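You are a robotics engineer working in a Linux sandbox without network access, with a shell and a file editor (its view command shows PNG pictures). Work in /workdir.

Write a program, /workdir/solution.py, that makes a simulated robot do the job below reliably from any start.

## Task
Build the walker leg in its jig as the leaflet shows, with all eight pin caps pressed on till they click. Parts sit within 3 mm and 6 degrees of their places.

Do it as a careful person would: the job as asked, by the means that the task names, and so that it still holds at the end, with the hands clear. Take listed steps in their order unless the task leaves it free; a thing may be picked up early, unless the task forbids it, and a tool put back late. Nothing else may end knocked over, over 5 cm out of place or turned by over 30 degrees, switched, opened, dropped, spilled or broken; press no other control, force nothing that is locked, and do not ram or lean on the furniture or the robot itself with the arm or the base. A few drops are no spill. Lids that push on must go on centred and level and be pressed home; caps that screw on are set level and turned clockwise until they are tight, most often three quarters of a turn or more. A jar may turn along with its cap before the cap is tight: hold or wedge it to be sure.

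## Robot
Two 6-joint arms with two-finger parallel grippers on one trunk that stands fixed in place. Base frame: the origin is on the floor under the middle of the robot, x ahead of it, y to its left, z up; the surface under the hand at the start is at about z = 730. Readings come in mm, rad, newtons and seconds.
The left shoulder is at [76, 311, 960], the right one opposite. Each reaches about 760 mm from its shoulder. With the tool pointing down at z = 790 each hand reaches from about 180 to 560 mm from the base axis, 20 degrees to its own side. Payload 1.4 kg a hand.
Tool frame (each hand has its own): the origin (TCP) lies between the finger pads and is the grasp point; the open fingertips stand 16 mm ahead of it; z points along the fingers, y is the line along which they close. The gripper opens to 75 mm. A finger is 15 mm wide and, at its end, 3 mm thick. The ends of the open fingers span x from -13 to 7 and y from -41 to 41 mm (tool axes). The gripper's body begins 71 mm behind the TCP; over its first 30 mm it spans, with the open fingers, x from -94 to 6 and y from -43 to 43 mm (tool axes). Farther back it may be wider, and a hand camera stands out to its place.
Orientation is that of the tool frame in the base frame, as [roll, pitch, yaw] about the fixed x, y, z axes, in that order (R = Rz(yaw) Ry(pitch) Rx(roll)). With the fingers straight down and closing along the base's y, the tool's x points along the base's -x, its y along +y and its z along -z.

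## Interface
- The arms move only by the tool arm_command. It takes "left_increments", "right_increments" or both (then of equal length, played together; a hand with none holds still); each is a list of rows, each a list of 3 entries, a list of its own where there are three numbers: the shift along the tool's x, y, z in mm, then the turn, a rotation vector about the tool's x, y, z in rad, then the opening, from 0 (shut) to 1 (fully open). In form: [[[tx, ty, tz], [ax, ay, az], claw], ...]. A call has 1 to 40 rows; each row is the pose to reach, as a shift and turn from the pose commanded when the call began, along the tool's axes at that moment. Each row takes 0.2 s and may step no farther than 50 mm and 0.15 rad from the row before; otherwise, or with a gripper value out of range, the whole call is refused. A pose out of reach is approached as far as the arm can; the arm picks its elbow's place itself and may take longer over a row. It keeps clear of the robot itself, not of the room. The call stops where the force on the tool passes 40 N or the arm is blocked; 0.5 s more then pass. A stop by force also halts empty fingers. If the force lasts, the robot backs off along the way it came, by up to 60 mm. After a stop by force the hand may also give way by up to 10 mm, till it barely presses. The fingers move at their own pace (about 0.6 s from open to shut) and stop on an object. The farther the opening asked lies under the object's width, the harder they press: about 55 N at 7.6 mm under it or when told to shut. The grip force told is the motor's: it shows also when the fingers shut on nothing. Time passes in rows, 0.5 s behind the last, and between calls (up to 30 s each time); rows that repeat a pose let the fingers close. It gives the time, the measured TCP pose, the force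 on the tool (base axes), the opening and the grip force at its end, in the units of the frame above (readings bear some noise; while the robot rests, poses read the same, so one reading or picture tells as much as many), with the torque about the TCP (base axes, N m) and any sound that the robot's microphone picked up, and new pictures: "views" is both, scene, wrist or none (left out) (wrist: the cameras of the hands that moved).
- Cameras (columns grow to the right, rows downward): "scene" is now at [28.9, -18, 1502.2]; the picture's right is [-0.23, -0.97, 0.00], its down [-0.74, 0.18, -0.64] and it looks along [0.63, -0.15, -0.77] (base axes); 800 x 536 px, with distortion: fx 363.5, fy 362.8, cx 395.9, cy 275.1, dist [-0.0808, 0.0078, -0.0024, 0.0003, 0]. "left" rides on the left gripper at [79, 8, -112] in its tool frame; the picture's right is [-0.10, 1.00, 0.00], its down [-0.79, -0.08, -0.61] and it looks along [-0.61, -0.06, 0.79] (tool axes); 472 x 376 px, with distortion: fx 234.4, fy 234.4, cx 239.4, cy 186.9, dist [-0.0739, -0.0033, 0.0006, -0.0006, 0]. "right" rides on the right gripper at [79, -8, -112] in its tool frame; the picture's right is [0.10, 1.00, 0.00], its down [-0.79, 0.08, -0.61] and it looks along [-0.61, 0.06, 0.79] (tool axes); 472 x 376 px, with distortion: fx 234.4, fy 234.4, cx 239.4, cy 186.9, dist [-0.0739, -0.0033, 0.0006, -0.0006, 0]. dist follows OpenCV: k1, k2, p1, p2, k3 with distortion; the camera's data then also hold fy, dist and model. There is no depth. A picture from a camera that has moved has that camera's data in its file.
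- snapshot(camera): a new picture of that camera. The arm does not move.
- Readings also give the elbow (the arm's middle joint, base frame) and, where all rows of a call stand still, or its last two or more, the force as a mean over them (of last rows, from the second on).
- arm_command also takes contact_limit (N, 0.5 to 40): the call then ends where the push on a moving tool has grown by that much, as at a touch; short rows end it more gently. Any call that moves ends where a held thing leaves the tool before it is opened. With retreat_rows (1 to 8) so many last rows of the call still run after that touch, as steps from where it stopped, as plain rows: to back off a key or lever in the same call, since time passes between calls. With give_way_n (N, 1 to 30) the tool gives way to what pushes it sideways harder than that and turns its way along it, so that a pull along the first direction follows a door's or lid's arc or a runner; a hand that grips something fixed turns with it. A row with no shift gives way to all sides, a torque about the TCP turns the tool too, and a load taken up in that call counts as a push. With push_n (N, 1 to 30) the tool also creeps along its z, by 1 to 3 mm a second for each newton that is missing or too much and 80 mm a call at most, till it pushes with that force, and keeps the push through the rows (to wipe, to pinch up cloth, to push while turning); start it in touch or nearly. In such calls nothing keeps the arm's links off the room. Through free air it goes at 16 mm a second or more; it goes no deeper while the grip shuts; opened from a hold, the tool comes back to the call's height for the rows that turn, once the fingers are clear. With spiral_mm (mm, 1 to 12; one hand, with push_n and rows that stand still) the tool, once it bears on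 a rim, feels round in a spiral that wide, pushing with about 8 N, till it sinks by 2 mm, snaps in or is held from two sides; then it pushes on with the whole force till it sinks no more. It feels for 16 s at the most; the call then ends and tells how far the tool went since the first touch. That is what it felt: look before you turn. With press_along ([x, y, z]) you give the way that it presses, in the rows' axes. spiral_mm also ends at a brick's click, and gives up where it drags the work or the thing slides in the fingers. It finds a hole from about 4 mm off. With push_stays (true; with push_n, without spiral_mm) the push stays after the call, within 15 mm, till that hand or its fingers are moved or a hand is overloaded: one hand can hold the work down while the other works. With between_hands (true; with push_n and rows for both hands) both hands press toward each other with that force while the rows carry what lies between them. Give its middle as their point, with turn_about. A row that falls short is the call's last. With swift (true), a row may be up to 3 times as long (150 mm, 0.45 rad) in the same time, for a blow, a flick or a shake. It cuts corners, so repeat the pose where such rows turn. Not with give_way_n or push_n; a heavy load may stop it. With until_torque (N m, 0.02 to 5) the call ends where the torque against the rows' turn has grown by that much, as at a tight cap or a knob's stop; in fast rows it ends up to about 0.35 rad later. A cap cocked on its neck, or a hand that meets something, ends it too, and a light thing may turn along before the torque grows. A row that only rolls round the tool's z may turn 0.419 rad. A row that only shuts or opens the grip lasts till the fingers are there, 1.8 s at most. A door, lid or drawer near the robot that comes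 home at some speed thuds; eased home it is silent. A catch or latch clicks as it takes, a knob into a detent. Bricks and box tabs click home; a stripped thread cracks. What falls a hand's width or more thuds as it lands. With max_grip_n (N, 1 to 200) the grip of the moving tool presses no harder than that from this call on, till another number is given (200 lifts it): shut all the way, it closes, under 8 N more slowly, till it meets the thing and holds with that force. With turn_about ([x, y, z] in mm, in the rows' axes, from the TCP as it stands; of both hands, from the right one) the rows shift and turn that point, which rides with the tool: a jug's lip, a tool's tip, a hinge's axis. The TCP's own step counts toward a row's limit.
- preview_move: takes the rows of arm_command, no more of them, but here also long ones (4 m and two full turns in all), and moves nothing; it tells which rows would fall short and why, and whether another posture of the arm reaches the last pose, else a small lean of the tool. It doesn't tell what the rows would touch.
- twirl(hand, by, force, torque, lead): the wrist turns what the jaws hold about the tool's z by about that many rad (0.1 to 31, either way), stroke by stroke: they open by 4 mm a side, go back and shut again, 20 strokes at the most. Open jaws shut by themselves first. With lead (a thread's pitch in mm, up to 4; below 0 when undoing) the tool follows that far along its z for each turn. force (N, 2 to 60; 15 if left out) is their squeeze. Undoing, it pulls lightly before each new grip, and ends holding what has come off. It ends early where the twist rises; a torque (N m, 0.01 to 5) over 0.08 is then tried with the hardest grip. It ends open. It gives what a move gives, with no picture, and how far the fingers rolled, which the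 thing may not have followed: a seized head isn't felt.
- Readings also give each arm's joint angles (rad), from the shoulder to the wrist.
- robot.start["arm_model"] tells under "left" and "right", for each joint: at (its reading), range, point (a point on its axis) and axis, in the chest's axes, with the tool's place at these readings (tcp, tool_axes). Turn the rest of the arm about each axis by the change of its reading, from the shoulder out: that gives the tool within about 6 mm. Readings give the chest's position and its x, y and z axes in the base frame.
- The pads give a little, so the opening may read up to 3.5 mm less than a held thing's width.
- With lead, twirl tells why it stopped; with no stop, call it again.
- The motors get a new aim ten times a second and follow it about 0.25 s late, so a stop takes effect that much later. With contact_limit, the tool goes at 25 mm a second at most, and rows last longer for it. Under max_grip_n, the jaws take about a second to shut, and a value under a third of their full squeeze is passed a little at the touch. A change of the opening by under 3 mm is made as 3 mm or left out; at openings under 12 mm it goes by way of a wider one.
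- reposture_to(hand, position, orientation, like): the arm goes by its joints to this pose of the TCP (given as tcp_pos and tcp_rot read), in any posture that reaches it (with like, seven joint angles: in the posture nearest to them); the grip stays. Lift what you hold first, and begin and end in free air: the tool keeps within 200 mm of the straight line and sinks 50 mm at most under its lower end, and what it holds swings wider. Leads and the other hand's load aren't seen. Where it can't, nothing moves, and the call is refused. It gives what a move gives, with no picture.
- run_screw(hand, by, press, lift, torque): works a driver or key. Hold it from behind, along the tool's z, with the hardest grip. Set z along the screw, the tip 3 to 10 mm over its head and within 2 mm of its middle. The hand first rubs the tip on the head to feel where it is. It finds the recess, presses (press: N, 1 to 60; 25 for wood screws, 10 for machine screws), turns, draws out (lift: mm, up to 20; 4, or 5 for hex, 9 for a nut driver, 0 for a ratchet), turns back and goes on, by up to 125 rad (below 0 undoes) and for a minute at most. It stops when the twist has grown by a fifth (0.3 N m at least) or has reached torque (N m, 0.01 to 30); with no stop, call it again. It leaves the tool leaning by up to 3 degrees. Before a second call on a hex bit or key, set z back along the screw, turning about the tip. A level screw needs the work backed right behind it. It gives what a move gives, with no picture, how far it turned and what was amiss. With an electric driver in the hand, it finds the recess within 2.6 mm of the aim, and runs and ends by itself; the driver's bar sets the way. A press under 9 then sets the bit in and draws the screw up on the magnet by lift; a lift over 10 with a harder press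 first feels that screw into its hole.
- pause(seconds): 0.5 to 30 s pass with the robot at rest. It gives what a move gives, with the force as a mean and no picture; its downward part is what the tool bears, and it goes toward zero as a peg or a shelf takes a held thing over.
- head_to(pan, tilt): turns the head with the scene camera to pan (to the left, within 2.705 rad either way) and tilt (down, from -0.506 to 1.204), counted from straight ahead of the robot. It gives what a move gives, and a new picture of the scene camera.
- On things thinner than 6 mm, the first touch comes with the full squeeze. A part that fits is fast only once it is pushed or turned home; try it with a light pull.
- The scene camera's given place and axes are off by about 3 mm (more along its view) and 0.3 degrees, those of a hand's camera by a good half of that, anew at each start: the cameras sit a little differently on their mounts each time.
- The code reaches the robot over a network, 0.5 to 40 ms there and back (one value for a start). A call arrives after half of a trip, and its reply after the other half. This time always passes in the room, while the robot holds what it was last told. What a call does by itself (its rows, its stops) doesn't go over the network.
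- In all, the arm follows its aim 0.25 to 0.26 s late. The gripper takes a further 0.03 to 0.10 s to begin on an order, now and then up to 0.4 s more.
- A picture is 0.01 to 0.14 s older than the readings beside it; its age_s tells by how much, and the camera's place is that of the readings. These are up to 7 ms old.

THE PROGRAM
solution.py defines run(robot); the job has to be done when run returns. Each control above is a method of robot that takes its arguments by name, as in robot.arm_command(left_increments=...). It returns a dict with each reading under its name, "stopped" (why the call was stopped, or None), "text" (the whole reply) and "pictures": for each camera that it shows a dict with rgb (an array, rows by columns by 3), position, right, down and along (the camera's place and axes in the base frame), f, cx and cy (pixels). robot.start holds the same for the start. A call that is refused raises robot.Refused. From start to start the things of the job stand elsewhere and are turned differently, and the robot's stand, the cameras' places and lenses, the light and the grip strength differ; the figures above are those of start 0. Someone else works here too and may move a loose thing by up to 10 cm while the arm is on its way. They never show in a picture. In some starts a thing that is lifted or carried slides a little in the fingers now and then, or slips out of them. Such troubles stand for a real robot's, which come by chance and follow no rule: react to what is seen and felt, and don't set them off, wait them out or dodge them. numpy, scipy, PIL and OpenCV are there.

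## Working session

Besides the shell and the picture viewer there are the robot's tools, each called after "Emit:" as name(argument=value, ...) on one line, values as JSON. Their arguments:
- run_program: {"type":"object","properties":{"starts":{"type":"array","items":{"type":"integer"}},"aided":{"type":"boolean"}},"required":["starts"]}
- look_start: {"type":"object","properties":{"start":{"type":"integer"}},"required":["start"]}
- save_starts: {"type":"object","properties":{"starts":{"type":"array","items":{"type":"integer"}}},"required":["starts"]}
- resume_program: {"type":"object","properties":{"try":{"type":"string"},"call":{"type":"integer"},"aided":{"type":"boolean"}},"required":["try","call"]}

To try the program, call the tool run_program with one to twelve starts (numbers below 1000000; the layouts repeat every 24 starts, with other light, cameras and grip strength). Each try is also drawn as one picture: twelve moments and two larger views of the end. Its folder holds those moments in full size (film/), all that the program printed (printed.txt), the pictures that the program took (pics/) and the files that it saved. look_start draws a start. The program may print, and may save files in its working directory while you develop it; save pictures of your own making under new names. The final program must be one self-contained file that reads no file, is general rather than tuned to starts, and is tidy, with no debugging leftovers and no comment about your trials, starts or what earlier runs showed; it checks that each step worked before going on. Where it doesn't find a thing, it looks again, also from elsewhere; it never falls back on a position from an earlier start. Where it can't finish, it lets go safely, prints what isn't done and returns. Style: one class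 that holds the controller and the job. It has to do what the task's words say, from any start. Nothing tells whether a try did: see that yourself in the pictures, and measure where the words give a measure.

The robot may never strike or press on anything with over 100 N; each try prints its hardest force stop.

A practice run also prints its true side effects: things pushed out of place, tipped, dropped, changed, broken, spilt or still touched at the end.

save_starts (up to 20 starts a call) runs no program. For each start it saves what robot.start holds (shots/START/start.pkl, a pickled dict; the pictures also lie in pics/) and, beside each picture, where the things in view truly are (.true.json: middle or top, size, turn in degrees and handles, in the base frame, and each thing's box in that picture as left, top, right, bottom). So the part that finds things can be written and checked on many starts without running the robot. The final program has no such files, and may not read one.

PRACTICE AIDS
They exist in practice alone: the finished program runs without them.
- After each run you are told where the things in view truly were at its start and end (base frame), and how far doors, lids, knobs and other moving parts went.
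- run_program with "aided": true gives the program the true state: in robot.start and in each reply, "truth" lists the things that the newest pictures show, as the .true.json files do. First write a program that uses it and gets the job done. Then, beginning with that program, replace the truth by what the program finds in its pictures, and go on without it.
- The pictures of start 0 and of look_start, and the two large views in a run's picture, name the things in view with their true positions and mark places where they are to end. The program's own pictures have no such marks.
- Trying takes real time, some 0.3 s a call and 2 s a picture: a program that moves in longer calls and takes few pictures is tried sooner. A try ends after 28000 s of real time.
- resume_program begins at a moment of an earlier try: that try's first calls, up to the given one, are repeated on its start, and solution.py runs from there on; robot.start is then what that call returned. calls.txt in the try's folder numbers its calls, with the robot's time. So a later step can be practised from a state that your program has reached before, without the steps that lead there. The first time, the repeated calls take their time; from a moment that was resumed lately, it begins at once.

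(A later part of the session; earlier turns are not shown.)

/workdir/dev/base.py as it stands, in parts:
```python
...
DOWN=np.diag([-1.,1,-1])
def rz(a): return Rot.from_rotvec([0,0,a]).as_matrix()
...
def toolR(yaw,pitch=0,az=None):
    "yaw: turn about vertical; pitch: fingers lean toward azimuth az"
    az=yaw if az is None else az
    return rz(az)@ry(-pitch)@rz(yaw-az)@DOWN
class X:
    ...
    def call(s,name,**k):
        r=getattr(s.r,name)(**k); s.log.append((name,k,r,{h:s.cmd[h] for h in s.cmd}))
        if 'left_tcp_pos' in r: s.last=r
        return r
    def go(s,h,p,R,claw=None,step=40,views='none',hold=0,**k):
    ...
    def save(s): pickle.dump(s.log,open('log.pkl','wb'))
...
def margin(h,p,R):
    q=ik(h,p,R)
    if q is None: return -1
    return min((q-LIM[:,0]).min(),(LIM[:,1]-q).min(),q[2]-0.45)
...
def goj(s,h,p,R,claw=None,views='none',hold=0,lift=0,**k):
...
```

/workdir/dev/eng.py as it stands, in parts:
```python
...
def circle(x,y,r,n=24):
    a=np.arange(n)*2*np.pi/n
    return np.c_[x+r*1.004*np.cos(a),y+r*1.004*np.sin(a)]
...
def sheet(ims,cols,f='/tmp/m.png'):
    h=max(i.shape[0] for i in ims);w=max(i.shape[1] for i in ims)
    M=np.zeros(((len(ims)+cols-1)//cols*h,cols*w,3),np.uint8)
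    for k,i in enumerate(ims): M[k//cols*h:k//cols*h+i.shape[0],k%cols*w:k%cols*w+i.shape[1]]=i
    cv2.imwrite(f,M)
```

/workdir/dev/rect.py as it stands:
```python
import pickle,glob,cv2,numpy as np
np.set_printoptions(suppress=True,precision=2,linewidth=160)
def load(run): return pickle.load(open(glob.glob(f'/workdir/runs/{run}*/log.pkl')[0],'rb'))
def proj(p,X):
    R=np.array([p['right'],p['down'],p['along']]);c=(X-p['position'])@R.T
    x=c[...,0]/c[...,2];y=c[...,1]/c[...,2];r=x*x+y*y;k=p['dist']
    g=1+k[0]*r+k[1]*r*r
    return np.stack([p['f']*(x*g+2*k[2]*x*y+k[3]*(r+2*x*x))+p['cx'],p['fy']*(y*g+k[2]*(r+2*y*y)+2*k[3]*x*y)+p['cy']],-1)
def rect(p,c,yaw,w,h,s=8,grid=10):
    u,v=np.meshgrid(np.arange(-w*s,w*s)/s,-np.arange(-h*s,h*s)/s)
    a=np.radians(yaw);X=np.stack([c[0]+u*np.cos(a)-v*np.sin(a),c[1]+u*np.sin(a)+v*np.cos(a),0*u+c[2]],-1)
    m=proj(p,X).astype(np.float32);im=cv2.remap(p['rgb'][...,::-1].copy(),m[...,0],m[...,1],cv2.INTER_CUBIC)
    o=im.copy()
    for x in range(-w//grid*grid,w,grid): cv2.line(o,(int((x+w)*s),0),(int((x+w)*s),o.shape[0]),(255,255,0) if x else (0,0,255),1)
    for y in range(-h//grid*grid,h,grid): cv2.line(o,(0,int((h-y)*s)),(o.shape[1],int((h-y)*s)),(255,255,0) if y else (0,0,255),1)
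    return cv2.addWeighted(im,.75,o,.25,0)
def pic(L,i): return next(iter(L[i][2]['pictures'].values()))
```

View /workdir/start0/pics/000_scene.png

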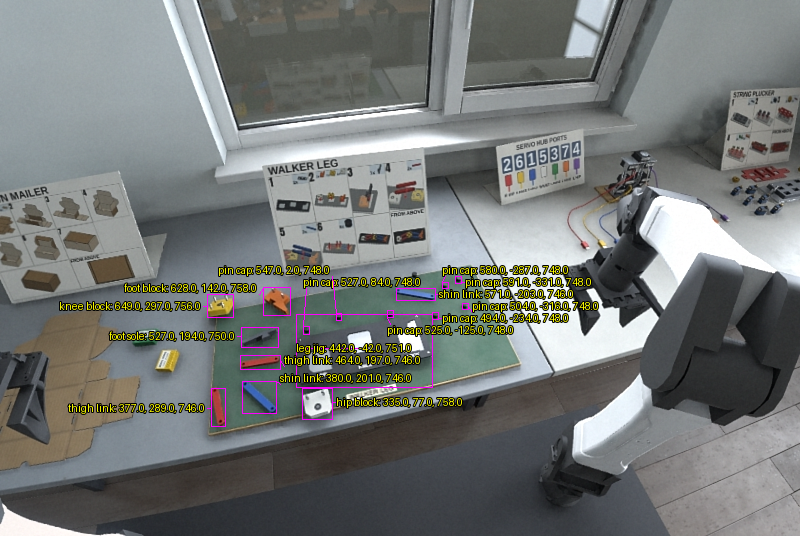

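```bash
cd /workdir; cat tab.py; python3 - <<'E'
import json
d=json.load(open('shots/7/pics/000_scene.true.json'))
print([t for t in d['things'] if 'sole' in t['name']], [k for k in d])
for s in range(24):
    T={}
    for c in('scene','left','right'):
        d=json.load(open(f'shots/{s}/pics/000_{c}.true.json'))
        for t in d['things']: T[(t['name'],tuple(t['centre']))]=t
    ab={'leg jig':'J','hip block':'H','knee block':'K','foot block':'F','foot sole':'S','thigh link':'t','shin link':'s','pin cap':'c'}
    o=[]
    for k,t in sorted(T.items(),key=lambda a:list(ab).index(a[0][0]) if a[0][0] in ab else 9):
        if t['name'] not in ab: continue
        c=t['centre']; a=ab[t['name']]
        o.append(f"{a}{c[0]:.0f},{c[1]:.0f}"+(f"/{t['yaw']:.0f}" if a!='c' else '')+(f"^{t['tilt']:.0f}" if t['tilt']>2 else '')+('_' if t['foot_top_z'][0]<738 else ''))
    print(s,' '.join(o))
E
```

```text
import json,sys,collections
allp=collections.defaultdict(list)
for s in range(32):
    seen={}
    for c in ('scene','left','right'):
        d=json.load(open(f'shots/{s}/pics/000_{c}.true.json'))
        for t in d['things']:
            seen[(t['name'],tuple(t['centre']))]=t
    row=[]
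    for (n,c),t in seen.items():
        allp[n].append((s,*c,t['yaw'],t['tilt']))
    j=[t for t in seen.values() if t['name']=='leg jig']
    b=[t for t in seen.values() if 'board' in t['name']]
    print(s,'jig',j[0]['centre'] if j else None,j[0]['yaw'] if j else None,'board',(b[0]['centre'],b[0]['yaw']) if b else None,'ncap',sum(t['name']=='pin cap' for t in seen.values()),'tilted:',[(t['name'],t['tilt'],t['centre'][:2]) for t in seen.values() if t['tilt']>2])
import numpy as np
for n,v in allp.items():
    v=np.array(v);print(n,len(v),v[:,1:4].min(0),v[:,1:4].max(0))
[{'name': 'foot sole', 'centre': [255.0, -67.0, 738.0], 'size': [18.0, 84.0, 16.0], 'yaw': 87.0, 'tilt': 90, 'foot_top_z': [720.0, 756.0], 'box': [409, 346, 456, 358]}] ['time_s', 'things']
0 J442,-42/-90 H335,77/4 K649,297/85^24_ F628,142/134 S527,194/15 t377,289/-168 t464,197/-92 s380,201/-140 s571,-203/-116 c525,-125 c494,-234 c527,84 c580,-287 c591,-331 c547,2 c504,-316
1 J442,8/-90 H541,208/-106 K621,272/-177 F550,351/76 S612,-8/-63 t344,110/-71 t449,351/38 s433,253/-85 s485,-337/13 c576,48 c311,-230_ c547,-68 c376,-300 c356,-339 c590,-162
2 J492,-42/-90 H701,57/175^24_ K668,288/135 F359,55/180^33_ S633,-182/162 t541,191/68 t423,304/177 s431,263/10 s693,-304/-143^15_ c424,-319 c545,-299 c376,-73 c374,-165 c377,-408_ c575,-363 c466,-274
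3 J342,0/-84 H532,105/-58 K596,293/-35^21_ F266,220/-32^21_ S557,-17/-68 t281,320/13 t473,203/-83 s472,335/-178 s541,-97/25 c262,-309_ c455,-40 c322,-339 c362,-308 c533,-222 c293,-191 c516,-282
4 J392,-92/-90 H479,281/-101^16_ K557,141/-100 F568,2/-119 S423,-349/124 t288,147/64 t370,231/4 s462,177/79 s532,-219/61 c259,-368_ c294,-411 c525,-292 c530,-392 c587,-166 c284,-248 c331,-459_
5 J392,-92/-90 H440,119/-95 K553,128/30 F554,10/-122 S430,-372/-149 t334,241/174 t426,277/-72^12_ s272,141/-75 s554,-339/-70 c307,-230 c501,-148 c345,-399 c270,-386 c301,-201 c529,-415 c319,-338
6 J442,-42/-90 H515,326/179^19_ K549,219/-7 F652,0/-7^24_ S634,108/6 t291,252/87^180_ t530,147/23 s333,110/-75 s503,-325/163 c553,-151 c343,-118 c617,-332 c616,-148 c524,-375 c352,-188 c549,-92
7 J392,-42/-90 H564,325/31^15_ K424,320/41^18_ F545,52/-56 S255,-67/87^90_ t361,193/-172 t273,55/-144 s256,258/-102^23_ s517,-309/-80 c532,-115 c403,-380 c548,-187 c281,-312 c454,-281 c342,-354 c601,-131_
8 J342,58/-90 H517,187/-154 K473,429/-156^15_ F333,401/-83 S228,92/77 t416,320/84 t538,72/-85 s285,271/-150 s561,-136/-89^180_ c248,162 c422,-286 c502,-71 c259,-284 c230,-143 c224,-88 c248,43
9 J392,-92/-90 H584,-136/137 K602,204/-124^17_ F534,19/-86 S604,-230/4^90_ t334,200/172 t453,145/112 s283,9/83 s530,-46/23 c275,-277 c351,-436 c358,-360 c527,-374 c398,-373 c452,-362 c496,-112
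10 J442,-92/-90 H331,36/50 K572,139/-118 F584,19/-86 S535,-191/-169 t335,175/40 t459,111/172 s466,268/50^14_ s543,-413/-151 c500,-309 c306,-456_ c365,-271 c354,-453_ c579,-341 c452,-458_ c613,-243
11 J442,-42/-90 H514,327/170^16_ K597,289/166 F562,34/86 S581,-82/-136 t370,184/-52 t348,299/-4 s519,207/-91 s410,-400/169^28_ c639,-325 c554,-251 c346,-155 c652,-42_ c490,-309 c525,-350 c492,-246
12 J442,8/-90 H452,240/140 K615,300/23 F619,112/-70 S578,-51/97 t387,338/131 t336,76/128 s303,319/-86^90_ s538,-327/79 c537,-139 c488,-287 c472,-348_ c324,-43 c344,-335 c585,-308 c472,-251
13 J442,8/-90 H615,383/94^17_ K630,115/-135 F326,96/15 S613,-47/78 t365,299/53 t509,208/148 s489,359/-21 s558,-191/4 c321,-323 c451,-300 c639,-232 c534,-306 c601,-154 c489,-318 c366,-246
14 J349,-21/89 H395,277/123 K474,-45/-155 F479,60/-9 S549,-337/-13 t445,205/0 t548,325/154^19_ s273,220/-112 s604,-46/96_ c492,-333 c441,-237 c600,-176_ c532,-255 c603,-241_ c417,-205 c425,-282
15 J331,-13/91 H328,319/137^18_ K511,173/70 F484,69/-86 S534,-238/-91 t463,303/3 t323,190/-126 s223,157/122 s432,-87/102 c509,-134 c386,-262 c400,-378 c233,-301 c229,-59 c262,-211 c365,-327
16 J392,8/-90 H524,265/-117 K537,382/131^13_ F523,71/-55 S510,-97/-122 t257,122/-98_ t342,236/43 s349,361/125^16_ s493,-208/-63 c299,-3 c320,-338 c300,-74 c261,-31_ c300,-176 c410,-358_ c463,-317
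17 J442,58/-90 H619,428/87^19_ K479,327/-100 F584,169/-86 S624,91/-18 t314,42/-55^21_ t358,398/62 s391,244/-17 s616,-166/-115 c586,-268 c655,-46_ c533,-93 c479,-133 c555,-23 c549,36 c311,-205_
18 J442,-42/-90 H474,320/156^18_ K569,294/77 F614,75/-19 S638,-56/148 t346,25/-101 t341,225/-171 s433,203/-85 s602,-353/-5 c506,-300 c335,-361 c321,-231 c412,-361 c359,-282 c573,-135 c488,-229
19 J442,-42/-90 H616,305/-19 K554,-38/-117 F653,14/-176^28_ S548,74/25 t333,225/-176 t464,166/15 s413,304/-75 s315,-177/107^29_ c340,-51 c316,-399_ c593,-221 c600,-312 c596,-350 c519,-243 c331,-17
20 J492,-42/-90 H512,178/-17 K617,127/-10 F713,274/-12^25_ S598,-84/22 t397,225/-28 t529,253/-172 s353,110/84^90_ s386,-41/85 c462,-386 c472,-281 c370,-406_ c626,-177 c608,-225 c371,-192 c472,-214
21 J442,8/-90 H605,212/31 K631,344/-68 F584,119/-86 S581,-132/-152 t417,341/109 t478,226/-74 s308,262/-91^90_ s648,-76/-101^31_ c542,-310 c608,-207 c530,-75 c444,-360_ c559,-274 c525,-17 c578,-317
22 J256,-134/93 H500,227/-152^16_ K516,60/-62 F487,-100/52 S483,-340/5 t279,73/-17 t377,-123/102 s407,89/67 s426,-465/174 c354,-510_ c525,-360 c478,-223 c576,-206^86_ c517,-325 c392,-365 c486,-268
23 J392,8/-90 H468,206/104 K599,343/67^20_ F441,303/180 S272,-37/139 t303,198/161 t594,4/112^29_ s297,261/174 s549,-127/-5 c279,-289 c514,43 c578,-230 c369,-327 c413,-251 c463,-180 c274,-257
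```

```bash
cd /workdir; python3 - <<'E'
import cv2,numpy as np,sys
sys.path.insert(0,'dev')
from rect import *
A=load('005')
ims=[pic(A,i)['rgb'][...,::-1] for i in (13,64)]
im=np.hstack([cv2.resize(i,None,fx=2,fy=2,interpolation=cv2.INTER_CUBIC) for i in ims])
im=(255*(im/255.)**.6).astype(np.uint8)
cv2.imwrite('/tmp/m.png',im)
print(A[13][2].keys()); print(A[13][2]['text'][:1500])
E
```

```text
dict_keys(['stopped', 'text', 't', 'left_tcp_pos', 'left_tcp_rot', 'left_contact_force', 'left_moment', 'left_gripper_width', 'left_grasp_force', 'left_joint angles', 'left_elbow', 'right_tcp_pos', 'right_tcp_rot', 'right_contact_force', 'right_moment', 'right_gripper_width', 'right_grasp_force', 'right_joint angles', 'right_elbow', "left joints allow a turn about the tool's z of", 'chest position', 'chest axes', 'head pan, tilt', 'truth', 'pictures'])
t: 29.5
left_tcp_pos: [405.4, 271.4, 797.3]
left_tcp_rot: [-2.655, 0.438, 1.732]
left_contact_force: [-3.2, -0.5, -0.2]
left_moment: [0.03, -0.05, -0.02]
left_gripper_width: 74.9
left_grasp_force: 0.1
left_joint angles: [-0.014, 0.892, 0.0, 1.374, 1.347, 1.115, -1.646]
left_elbow: [284.9, 303.0, 1125.8]
right_tcp_pos: [248.0, -480.4, 980.7]
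right_tcp_rot: [-3.136, -0.005, 3.138]
right_contact_force: [-0.4, 1.0, 0.2]
right_moment: [-0.02, 0.0, 0.0]
right_gripper_width: 74.9
right_grasp_force: 0.2
right_joint angles: [-0.656, 0.084, 0.0, 1.737, 1.321, 1.58, -0.653]
right_elbow: [92.8, -326.2, 1223.0]
left joints allow a turn about the tool's z of: [0.349, -3.84]
chest position: [-0.0, 0.0, 960.0]
chest axes: [[1.0, 0.0, 0.0], [0.0, 1.0, 0.0], [0.0, 0.0, 1.0]]
head pan, tilt: [-0.119, 1.094]
```

View /tmp/m.png

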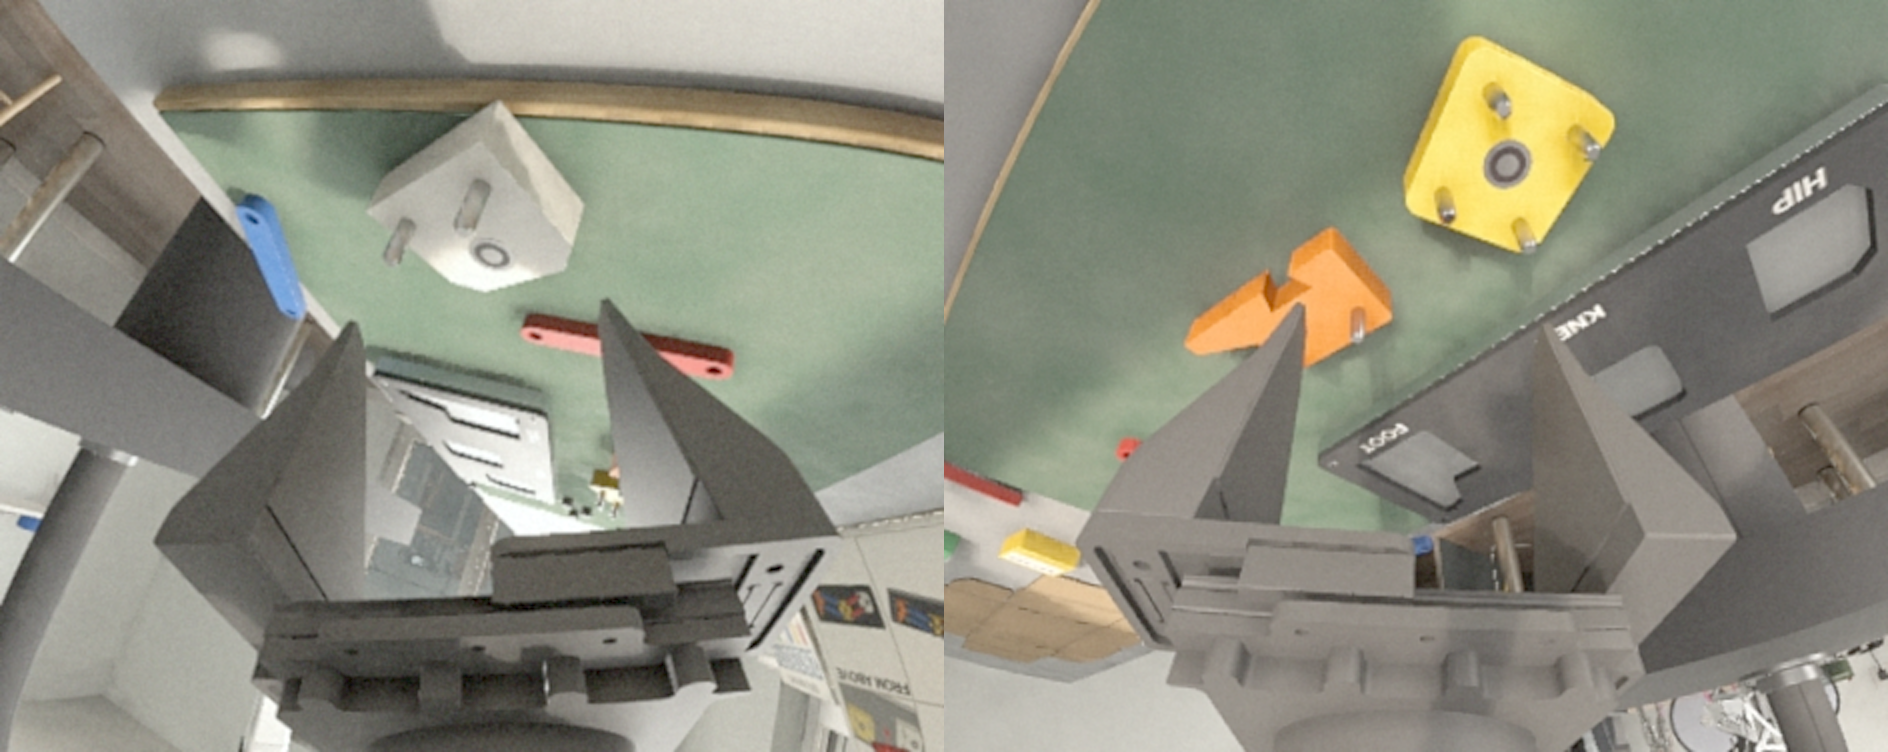

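```bash
cd /workdir; cat > dev/e5.py <<'E'
def run(robot):
    x=X(robot)
    for h,s in(('left',1),('right',-1)): x.go(h,[250,480*s,980],DOWN)
    p0,R0=x.cmd['left']
    pv=robot.preview_move(left_increments=[[[10,0,0],[0,0,0],1]]);print(pv)
    pv=robot.preview_move(left_increments=[[[-100,-400,200],[0,0,0],1],[[100,-400,200],[0,0,0],1]]);print(pv)
    # self collision map
    rng=np.random.default_rng(0);D=[];t=time.time()
    while len(D)<700:
        p=np.array([rng.uniform(170,380),rng.uniform(-200,450),rng.uniform(735,850)])
        az=np.arctan2(p[1]-300,p[0]-60)
        R=toolR(az+rng.uniform(-2,2),rng.uniform(-.7,.7))
        if margin('left',p,R)<.05: continue
        pm=np.array([380,p[1]*.5+150,860]);Rm=R
        rows=[[list(R0.T@(p-p0)),list(Rot.from_matrix(R0.T@R).as_rotvec()),1]]
        try: txt=robot.preview_move(left_increments=rows)['text']
        except robot.Refused as e: txt='REF '+str(e)
        D.append((p,R,txt))
    print('preview time',time.time()-t)
    pickle.dump(D,open('self.pkl','wb'))
    # show the hand to the head camera
    x.call('head_to',pan=.3,tilt=.8)
    eye=np.array([29,0,1502.])
    for p in([330,110,1230],):
        p=np.array(p,float);los=(p-eye)/np.linalg.norm(p-eye)
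        z=np.array([.35,-1,0]);z=z-los*(z@los);z/=np.linalg.norm(z)
        for roll in (0,45,90,135,180,-45,-90,-135):
            y=los;R=np.c_[np.cross(y,z),y,z]@rz(np.radians(roll))
            print(roll,margin('left',p,R))
            if margin('left',p,R)>.03:
                for claw in(1,0): x.goj('left',p,R,claw=claw,views='both',hold=4)
    x.save()
E
cat dev/base.py dev/e5.py > solution.py
```

```text
(no output)
```

Emit:
run_program(starts=[1])

```text
start 1: the program ran to its end; ended at 39 s after 725 calls; force stops 0; side effects: none; picture: runs/009_start1/film.png
truly, at the start (base frame, mm): leg jig middle [442.0, 8.0, 751.0], turned -90.0 degrees; hip block middle [541.0, 208.0, 758.0], turned -106.0 degrees; knee block middle [621.0, 272.0, 758.0], turned -177.0 degrees; foot block middle [550.0, 351.0, 758.0], turned 76.0 degrees; foot sole middle [612.0, -8.0, 750.0], turned -63.0 degrees; thigh link middle [344.0, 110.0, 746.0], turned -71.0 degrees; thigh link middle [449.0, 351.0, 746.0], turned 38.0 degrees; shin link middle [433.0, 253.0, 746.0], turned -85.0 degrees; shin link middle [485.0, -337.0, 746.0], turned 13.0 degrees; pin cap middle [576.0, 48.0, 748.0], turned -121.0 degrees; pin cap middle [311.0, -230.0, 736.0], turned -179.0 degrees; pin cap middle [547.0, -68.0, 748.0], turned -34.0 degrees; pin cap middle [376.0, -300.0, 748.0], turned -139.0 degrees; pin cap middle [356.0, -339.0, 748.0], turned -46.0 degrees; pin cap middle [590.0, -162.0, 748.0], turned -115.0 degrees; green project board middle [480.0, 10.0, 736.0], turned -90.0 degrees
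truly, at the end (base frame, mm): leg jig middle [442.0, 8.0, 751.0], turned -90.0 degrees; hip block middle [541.0, 208.0, 758.0], turned -106.0 degrees; knee block middle [621.0, 272.0, 758.0], turned -177.0 degrees; foot block middle [550.0, 351.0, 758.0], turned 76.0 degrees; foot sole middle [612.0, -8.0, 750.0], turned -63.0 degrees; thigh link middle [344.0, 110.0, 746.0], turned -71.0 degrees; thigh link middle [449.0, 351.0, 746.0], turned 38.0 degrees; shin link middle [433.0, 253.0, 746.0], turned -85.0 degrees; shin link middle [485.0, -337.0, 746.0], turned 13.0 degrees; pin cap middle [576.0, 48.0, 748.0], turned -121.0 degrees; pin cap middle [311.0, -230.0, 736.0], turned -179.0 degrees; pin cap middle [547.0, -68.0, 748.0], turned -34.0 degrees; pin cap middle [376.0, -300.0, 748.0], turned -139.0 degrees; pin cap middle [636.0, -196.0, 748.0], turned -136.0 degrees; pin cap middle [356.0, -339.0, 748.0], turned -46.0 degrees; pin cap middle [590.0, -162.0, 748.0], turned -115.0 degrees
truly, parts that move: brown mailer right front ear turns from 90 (shut) to 0 (open) degrees: -0 at the start, -0 to -0 on the way, -0 at the end
1 left to [250. 480. 980.] err [ 0.2  1.7 -1.6] [ 0.6 -0.3  0.1] F [-2.4, -2.2, -1.8] w 75.0 None
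2 right to [ 250. -480.  980.] err [-3.6  0.4 -0.3] [-0.5  0.5  0.2] F [-0.9, 1.9, -4.2] w 75.0 None
{'stopped': None, 'text': 'every row is in reach', 'every row is in reach': '', 'pictures': {}}
{'stopped': None, 'text': "left hand would fall short: row 2 (row 2: the arm would meet the robot's body; short by 21.0 mm and 0.0 rad; no clear posture reaches the last pose from here)", 'left hand would fall short': "row 2 (row 2: the arm would meet the robot's body; short by 21.0 mm and 0.0 rad; no clear posture reaches the last pose from here)", 'pictures': {}}
preview time 85.79032850265503
0 0.4093797751813347
45 0.4742835859140885
90 0.5516501105654762
135 0.3970793913389743
180 -0.389341154299538
-45 0.38281767531322874
-90 -0.20100543307820296
-135 -0.9883452685968406
```

```bash
cd /workdir; python3 - <<'E'
import cv2,numpy as np,sys,pickle
sys.path.insert(0,'dev')
from rect import *
A=load('009')
ims=[]
for i,e in enumerate(A):
    P=e[2].get('pictures',{})
    if 'scene' in P and e[0]=='arm_command':
        p=P['scene'];uv=proj(p,np.array(e[2]['left_tcp_pos'])).astype(int);print(i,uv,e[2]['left_gripper_width'])
        c=np.pad(p['rgb'],((200,200),(200,200),(0,0)))[uv[1]+200-130:uv[1]+200+130,uv[0]+200-200:uv[0]+200+50,::-1]
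        ims.append(cv2.resize(c,None,fx=1.6,fy=1.6,interpolation=cv2.INTER_CUBIC))
from eng import sheet
sheet([(255*(i/255.)**.6).astype(np.uint8) for i in ims],4)
E
```

```text
4 [402 243] 75.0
5 [401 243] 0.0
6 [401 244] 75.0
7 [401 244] 0.0
8 [401 245] 75.0
9 [401 244] 0.0
10 [401 244] 75.0
11 [401 243] 0.0
12 [401 244] 74.7
13 [401 244] 0.0
```

View /tmp/m.png

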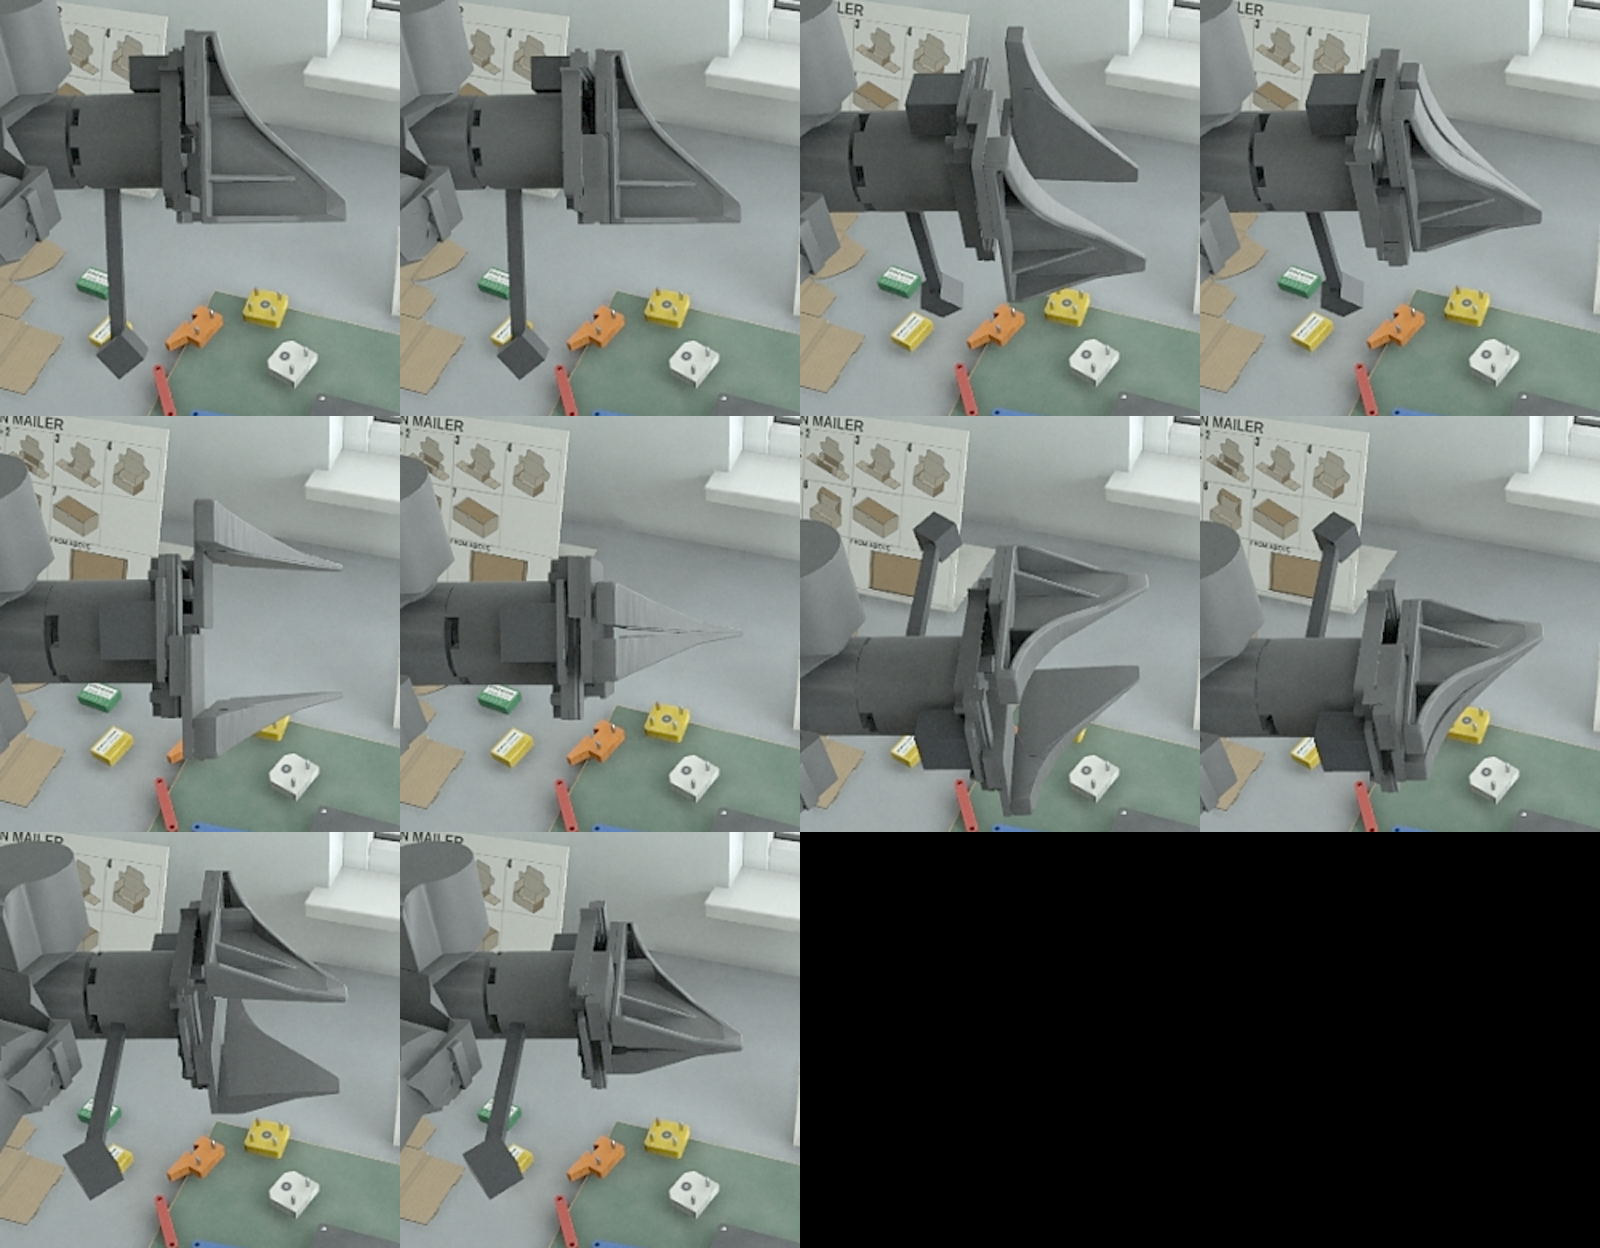

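```bash
cd /workdir; python3 - <<'E'
import cv2,numpy as np,sys,pickle
sys.path.insert(0,'dev')
from rect import *
from eng import sheet
from scipy.spatial.transform import Rotation as Rot
A=load('009')
def rec(i,ax,off,s=4):
    r=A[i][2];p=r['pictures']['scene'];R=Rot.from_euler('xyz',r['left_tcp_rot']).as_matrix()
    z,u=np.meshgrid(np.arange(-190*s,30*s)/s,-np.arange(-110*s,110*s)/s)
    P=np.zeros(z.shape+(3,));P[...,2]=z;P[...,ax]=u;P[...,1-ax]=off
    m=proj(p,P@R.T+r['left_tcp_pos']).astype(np.float32);im=cv2.remap(p['rgb'][...,::-1].copy(),m[...,0],m[...,1],cv2.INTER_CUBIC)
    im=(255*(im/255.)**.6).astype(np.uint8);o=im.copy()
    for a in range(-190,30,10): cv2.line(o,((a+190)*s,0),((a+190)*s,9999),(0,0,255) if a%50==0 else (255,255,0),1)
    for a in range(-110,110,10): cv2.line(o,(0,(110-a)*s),(9999,(110-a)*s),(0,0,255) if a%50==0 else (255,255,0),1)
    return cv2.addWeighted(im,.7,o,.3,0)
sheet([rec(5,0,0),rec(9,1,0)],2)
E
```

```text
(no output)
```

View /tmp/m.png

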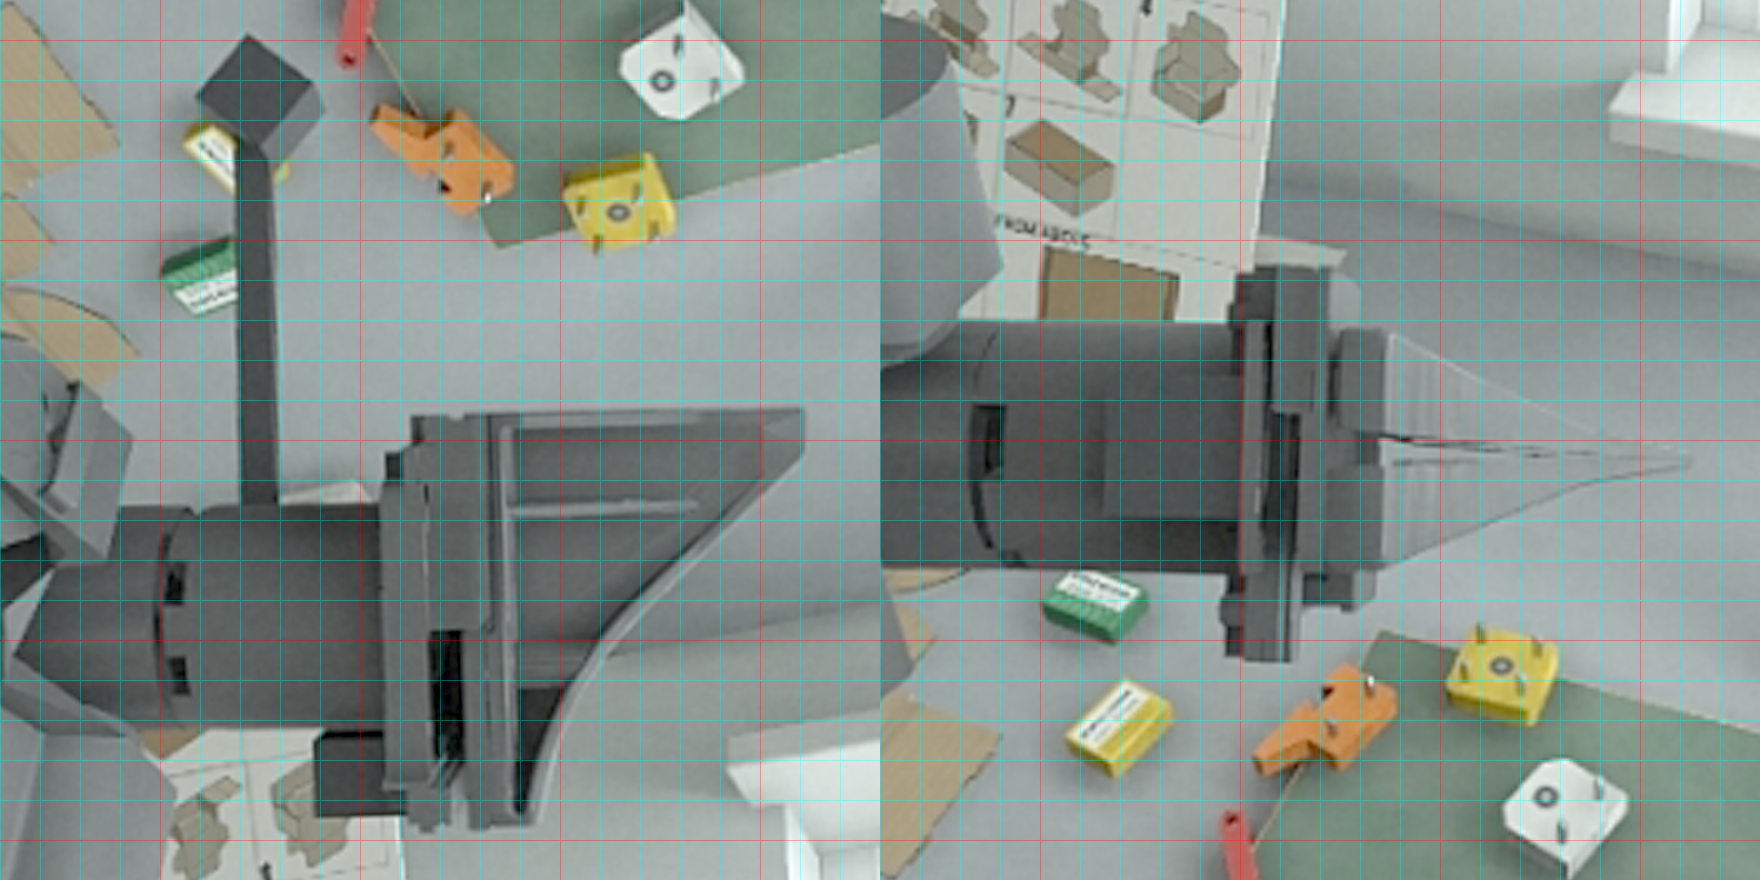

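```bash
cd /workdir
python3 - <<'E'
import pickle,numpy as np,re,collections,sys
sys.path.insert(0,'dev')
from base import *
D=pickle.load(open('runs/009_start1/self.pkl','rb'))
print(collections.Counter(re.sub(r'[\d.]+','#',d[2])[:200] for d in D))
import matplotlib; matplotlib.use('Agg'); import matplotlib.pyplot as plt
bad=np.array(['short' in d[2] for d in D])
pts={'tcp':(0,0,0),'cam':(87,8,-121),'wrist':(-44,0,-166),'heel':(-94,0,-70)}
f,ax=plt.subplots(2,4,figsize=(18,10))
for j,(k,v) in enumerate(pts.items()):
    P=np.array([d[0]+d[1]@v for d in D])
    ax[0,j].scatter(P[:,0],P[:,1],c=np.where(bad,'r','g'),s=10);ax[0,j].set_title(k);ax[0,j].grid()
    ax[1,j].scatter(P[:,0],P[:,2],c=np.where(bad,'r','g'),s=10);ax[1,j].grid()
plt.tight_layout();plt.savefig('/tmp/m.png',dpi=80)
E
```

```text
Counter({'every row is in reach': 515, "left hand would fall short: row # (row #: the arm would meet the robot's body; short by # mm and # rad; no clear posture reaches the last pose from here)": 90, "left hand would fall short: row # (row #: the arm would meet the robot's body; short by # mm and # rad; no clear posture reaches the last pose from here; it does with the tool turned by [-#, #, #] rad": 27, "left hand would fall short: row # (row #: the arm would meet the robot's body; short by # mm and # rad; no clear posture reaches the last pose from here; it does with the tool turned by [-#, #, -#] ra": 25, "left hand would fall short: row # (row #: the arm would meet the robot's body; short by # mm and # rad; no clear posture reaches the last pose from here; it does with the tool turned by [#, #, #] rad ": 15, "left hand would fall short: row # (row #: the arm would meet the robot's body; short by # mm and # rad; no clear posture reaches the last pose from here; it does with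 the tool turned by [#, #, -#] rad": 14, "left hand would fall short: row # (row #: the arm would meet the robot's body; short by # mm and # rad; another posture of the arm reaches the last pose)": 10, "left hand would fall short: row # (row #: the arm would meet the robot's body; short by # mm and # rad; no clear posture reaches the last pose from here; it does with the tool turned by [-#, -#, -#] r": 2, "left hand would fall short: row # (row #: the arm would meet the robot's body; short by # mm and # rad; no clear posture reaches the last pose from here; it does with the tool turned by [#, -#, #] rad": 1, "left hand would fall short: row # (row #: the arm would meet the robot's body; short by # mm and # rad; no clear posture reaches the last pose from here; it does with the tool turned by [#, -#, -#] ra": 1})Traceback (most recent call last):
  File "<stdin>", line 6, in <module>
ModuleNotFoundError: No module named 'matplotlib'
```

```bash
cd /workdir; cat > dev/plot.py <<'E'
import cv2,numpy as np
def scatter(X,Y,C,title='',w=420,h=420,line=False):
    im=np.full((h,w,3),255,np.uint8);X=np.asarray(X,float);Y=np.asarray(Y,float)
    x0,x1,y0,y1=X.min(),X.max()+1e-9,Y.min(),Y.max()+1e-9
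    fx=lambda x:int(40+(x-x0)/(x1-x0)*(w-50));fy=lambda y:int(h-25-(y-y0)/(y1-y0)*(h-45))
    def ticks(a,b):
        s=10**np.floor(np.log10((b-a)/4));s*=[1,2,5,10][np.searchsorted([1.5,3.5,7.5],(b-a)/5/s)];return np.arange(np.ceil(a/s),b/s)*s
    for t in ticks(x0,x1): cv2.line(im,(fx(t),0),(fx(t),h-20),(220,220,220));cv2.putText(im,'%g'%t,(fx(t)-10,h-6),0,.4,(0,0,0))
    for t in ticks(y0,y1): cv2.line(im,(35,fy(t)),(w,fy(t)),(220,220,220));cv2.putText(im,'%g'%t,(0,fy(t)+4),0,.4,(0,0,0))
    col=[(0,160,0),(0,0,255),(255,0,0),(0,0,0),(200,0,200),(0,160,200)]
    for x,y,c in zip(X,Y,np.broadcast_to(C,X.shape)): cv2.circle(im,(fx(x),fy(y)),2,col[int(c)%6],-1)
    cv2.putText(im,title,(50,14),0,.5,(0,0,0));return im
E
python3 - <<'E'
import pickle,numpy as np,re,collections,sys
sys.path.insert(0,'dev')
from base import *
from plot import *
from eng import sheet
D=pickle.load(open('runs/009_start1/self.pkl','rb'))
bad=np.array(['short' in d[2] for d in D])
pts={'tcp':(0,0,0),'cam':(87,8,-121),'wrist':(-44,0,-166),'heel':(-94,0,-70)}
PP={k:np.array([d[0]+d[1]@v for d in D]) for k,v in pts.items()}
sheet([scatter(P[:,0],P[:,j],bad,k) for j in(1,2) for k,P in PP.items()],4)
E
```

```text
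(no output)
```

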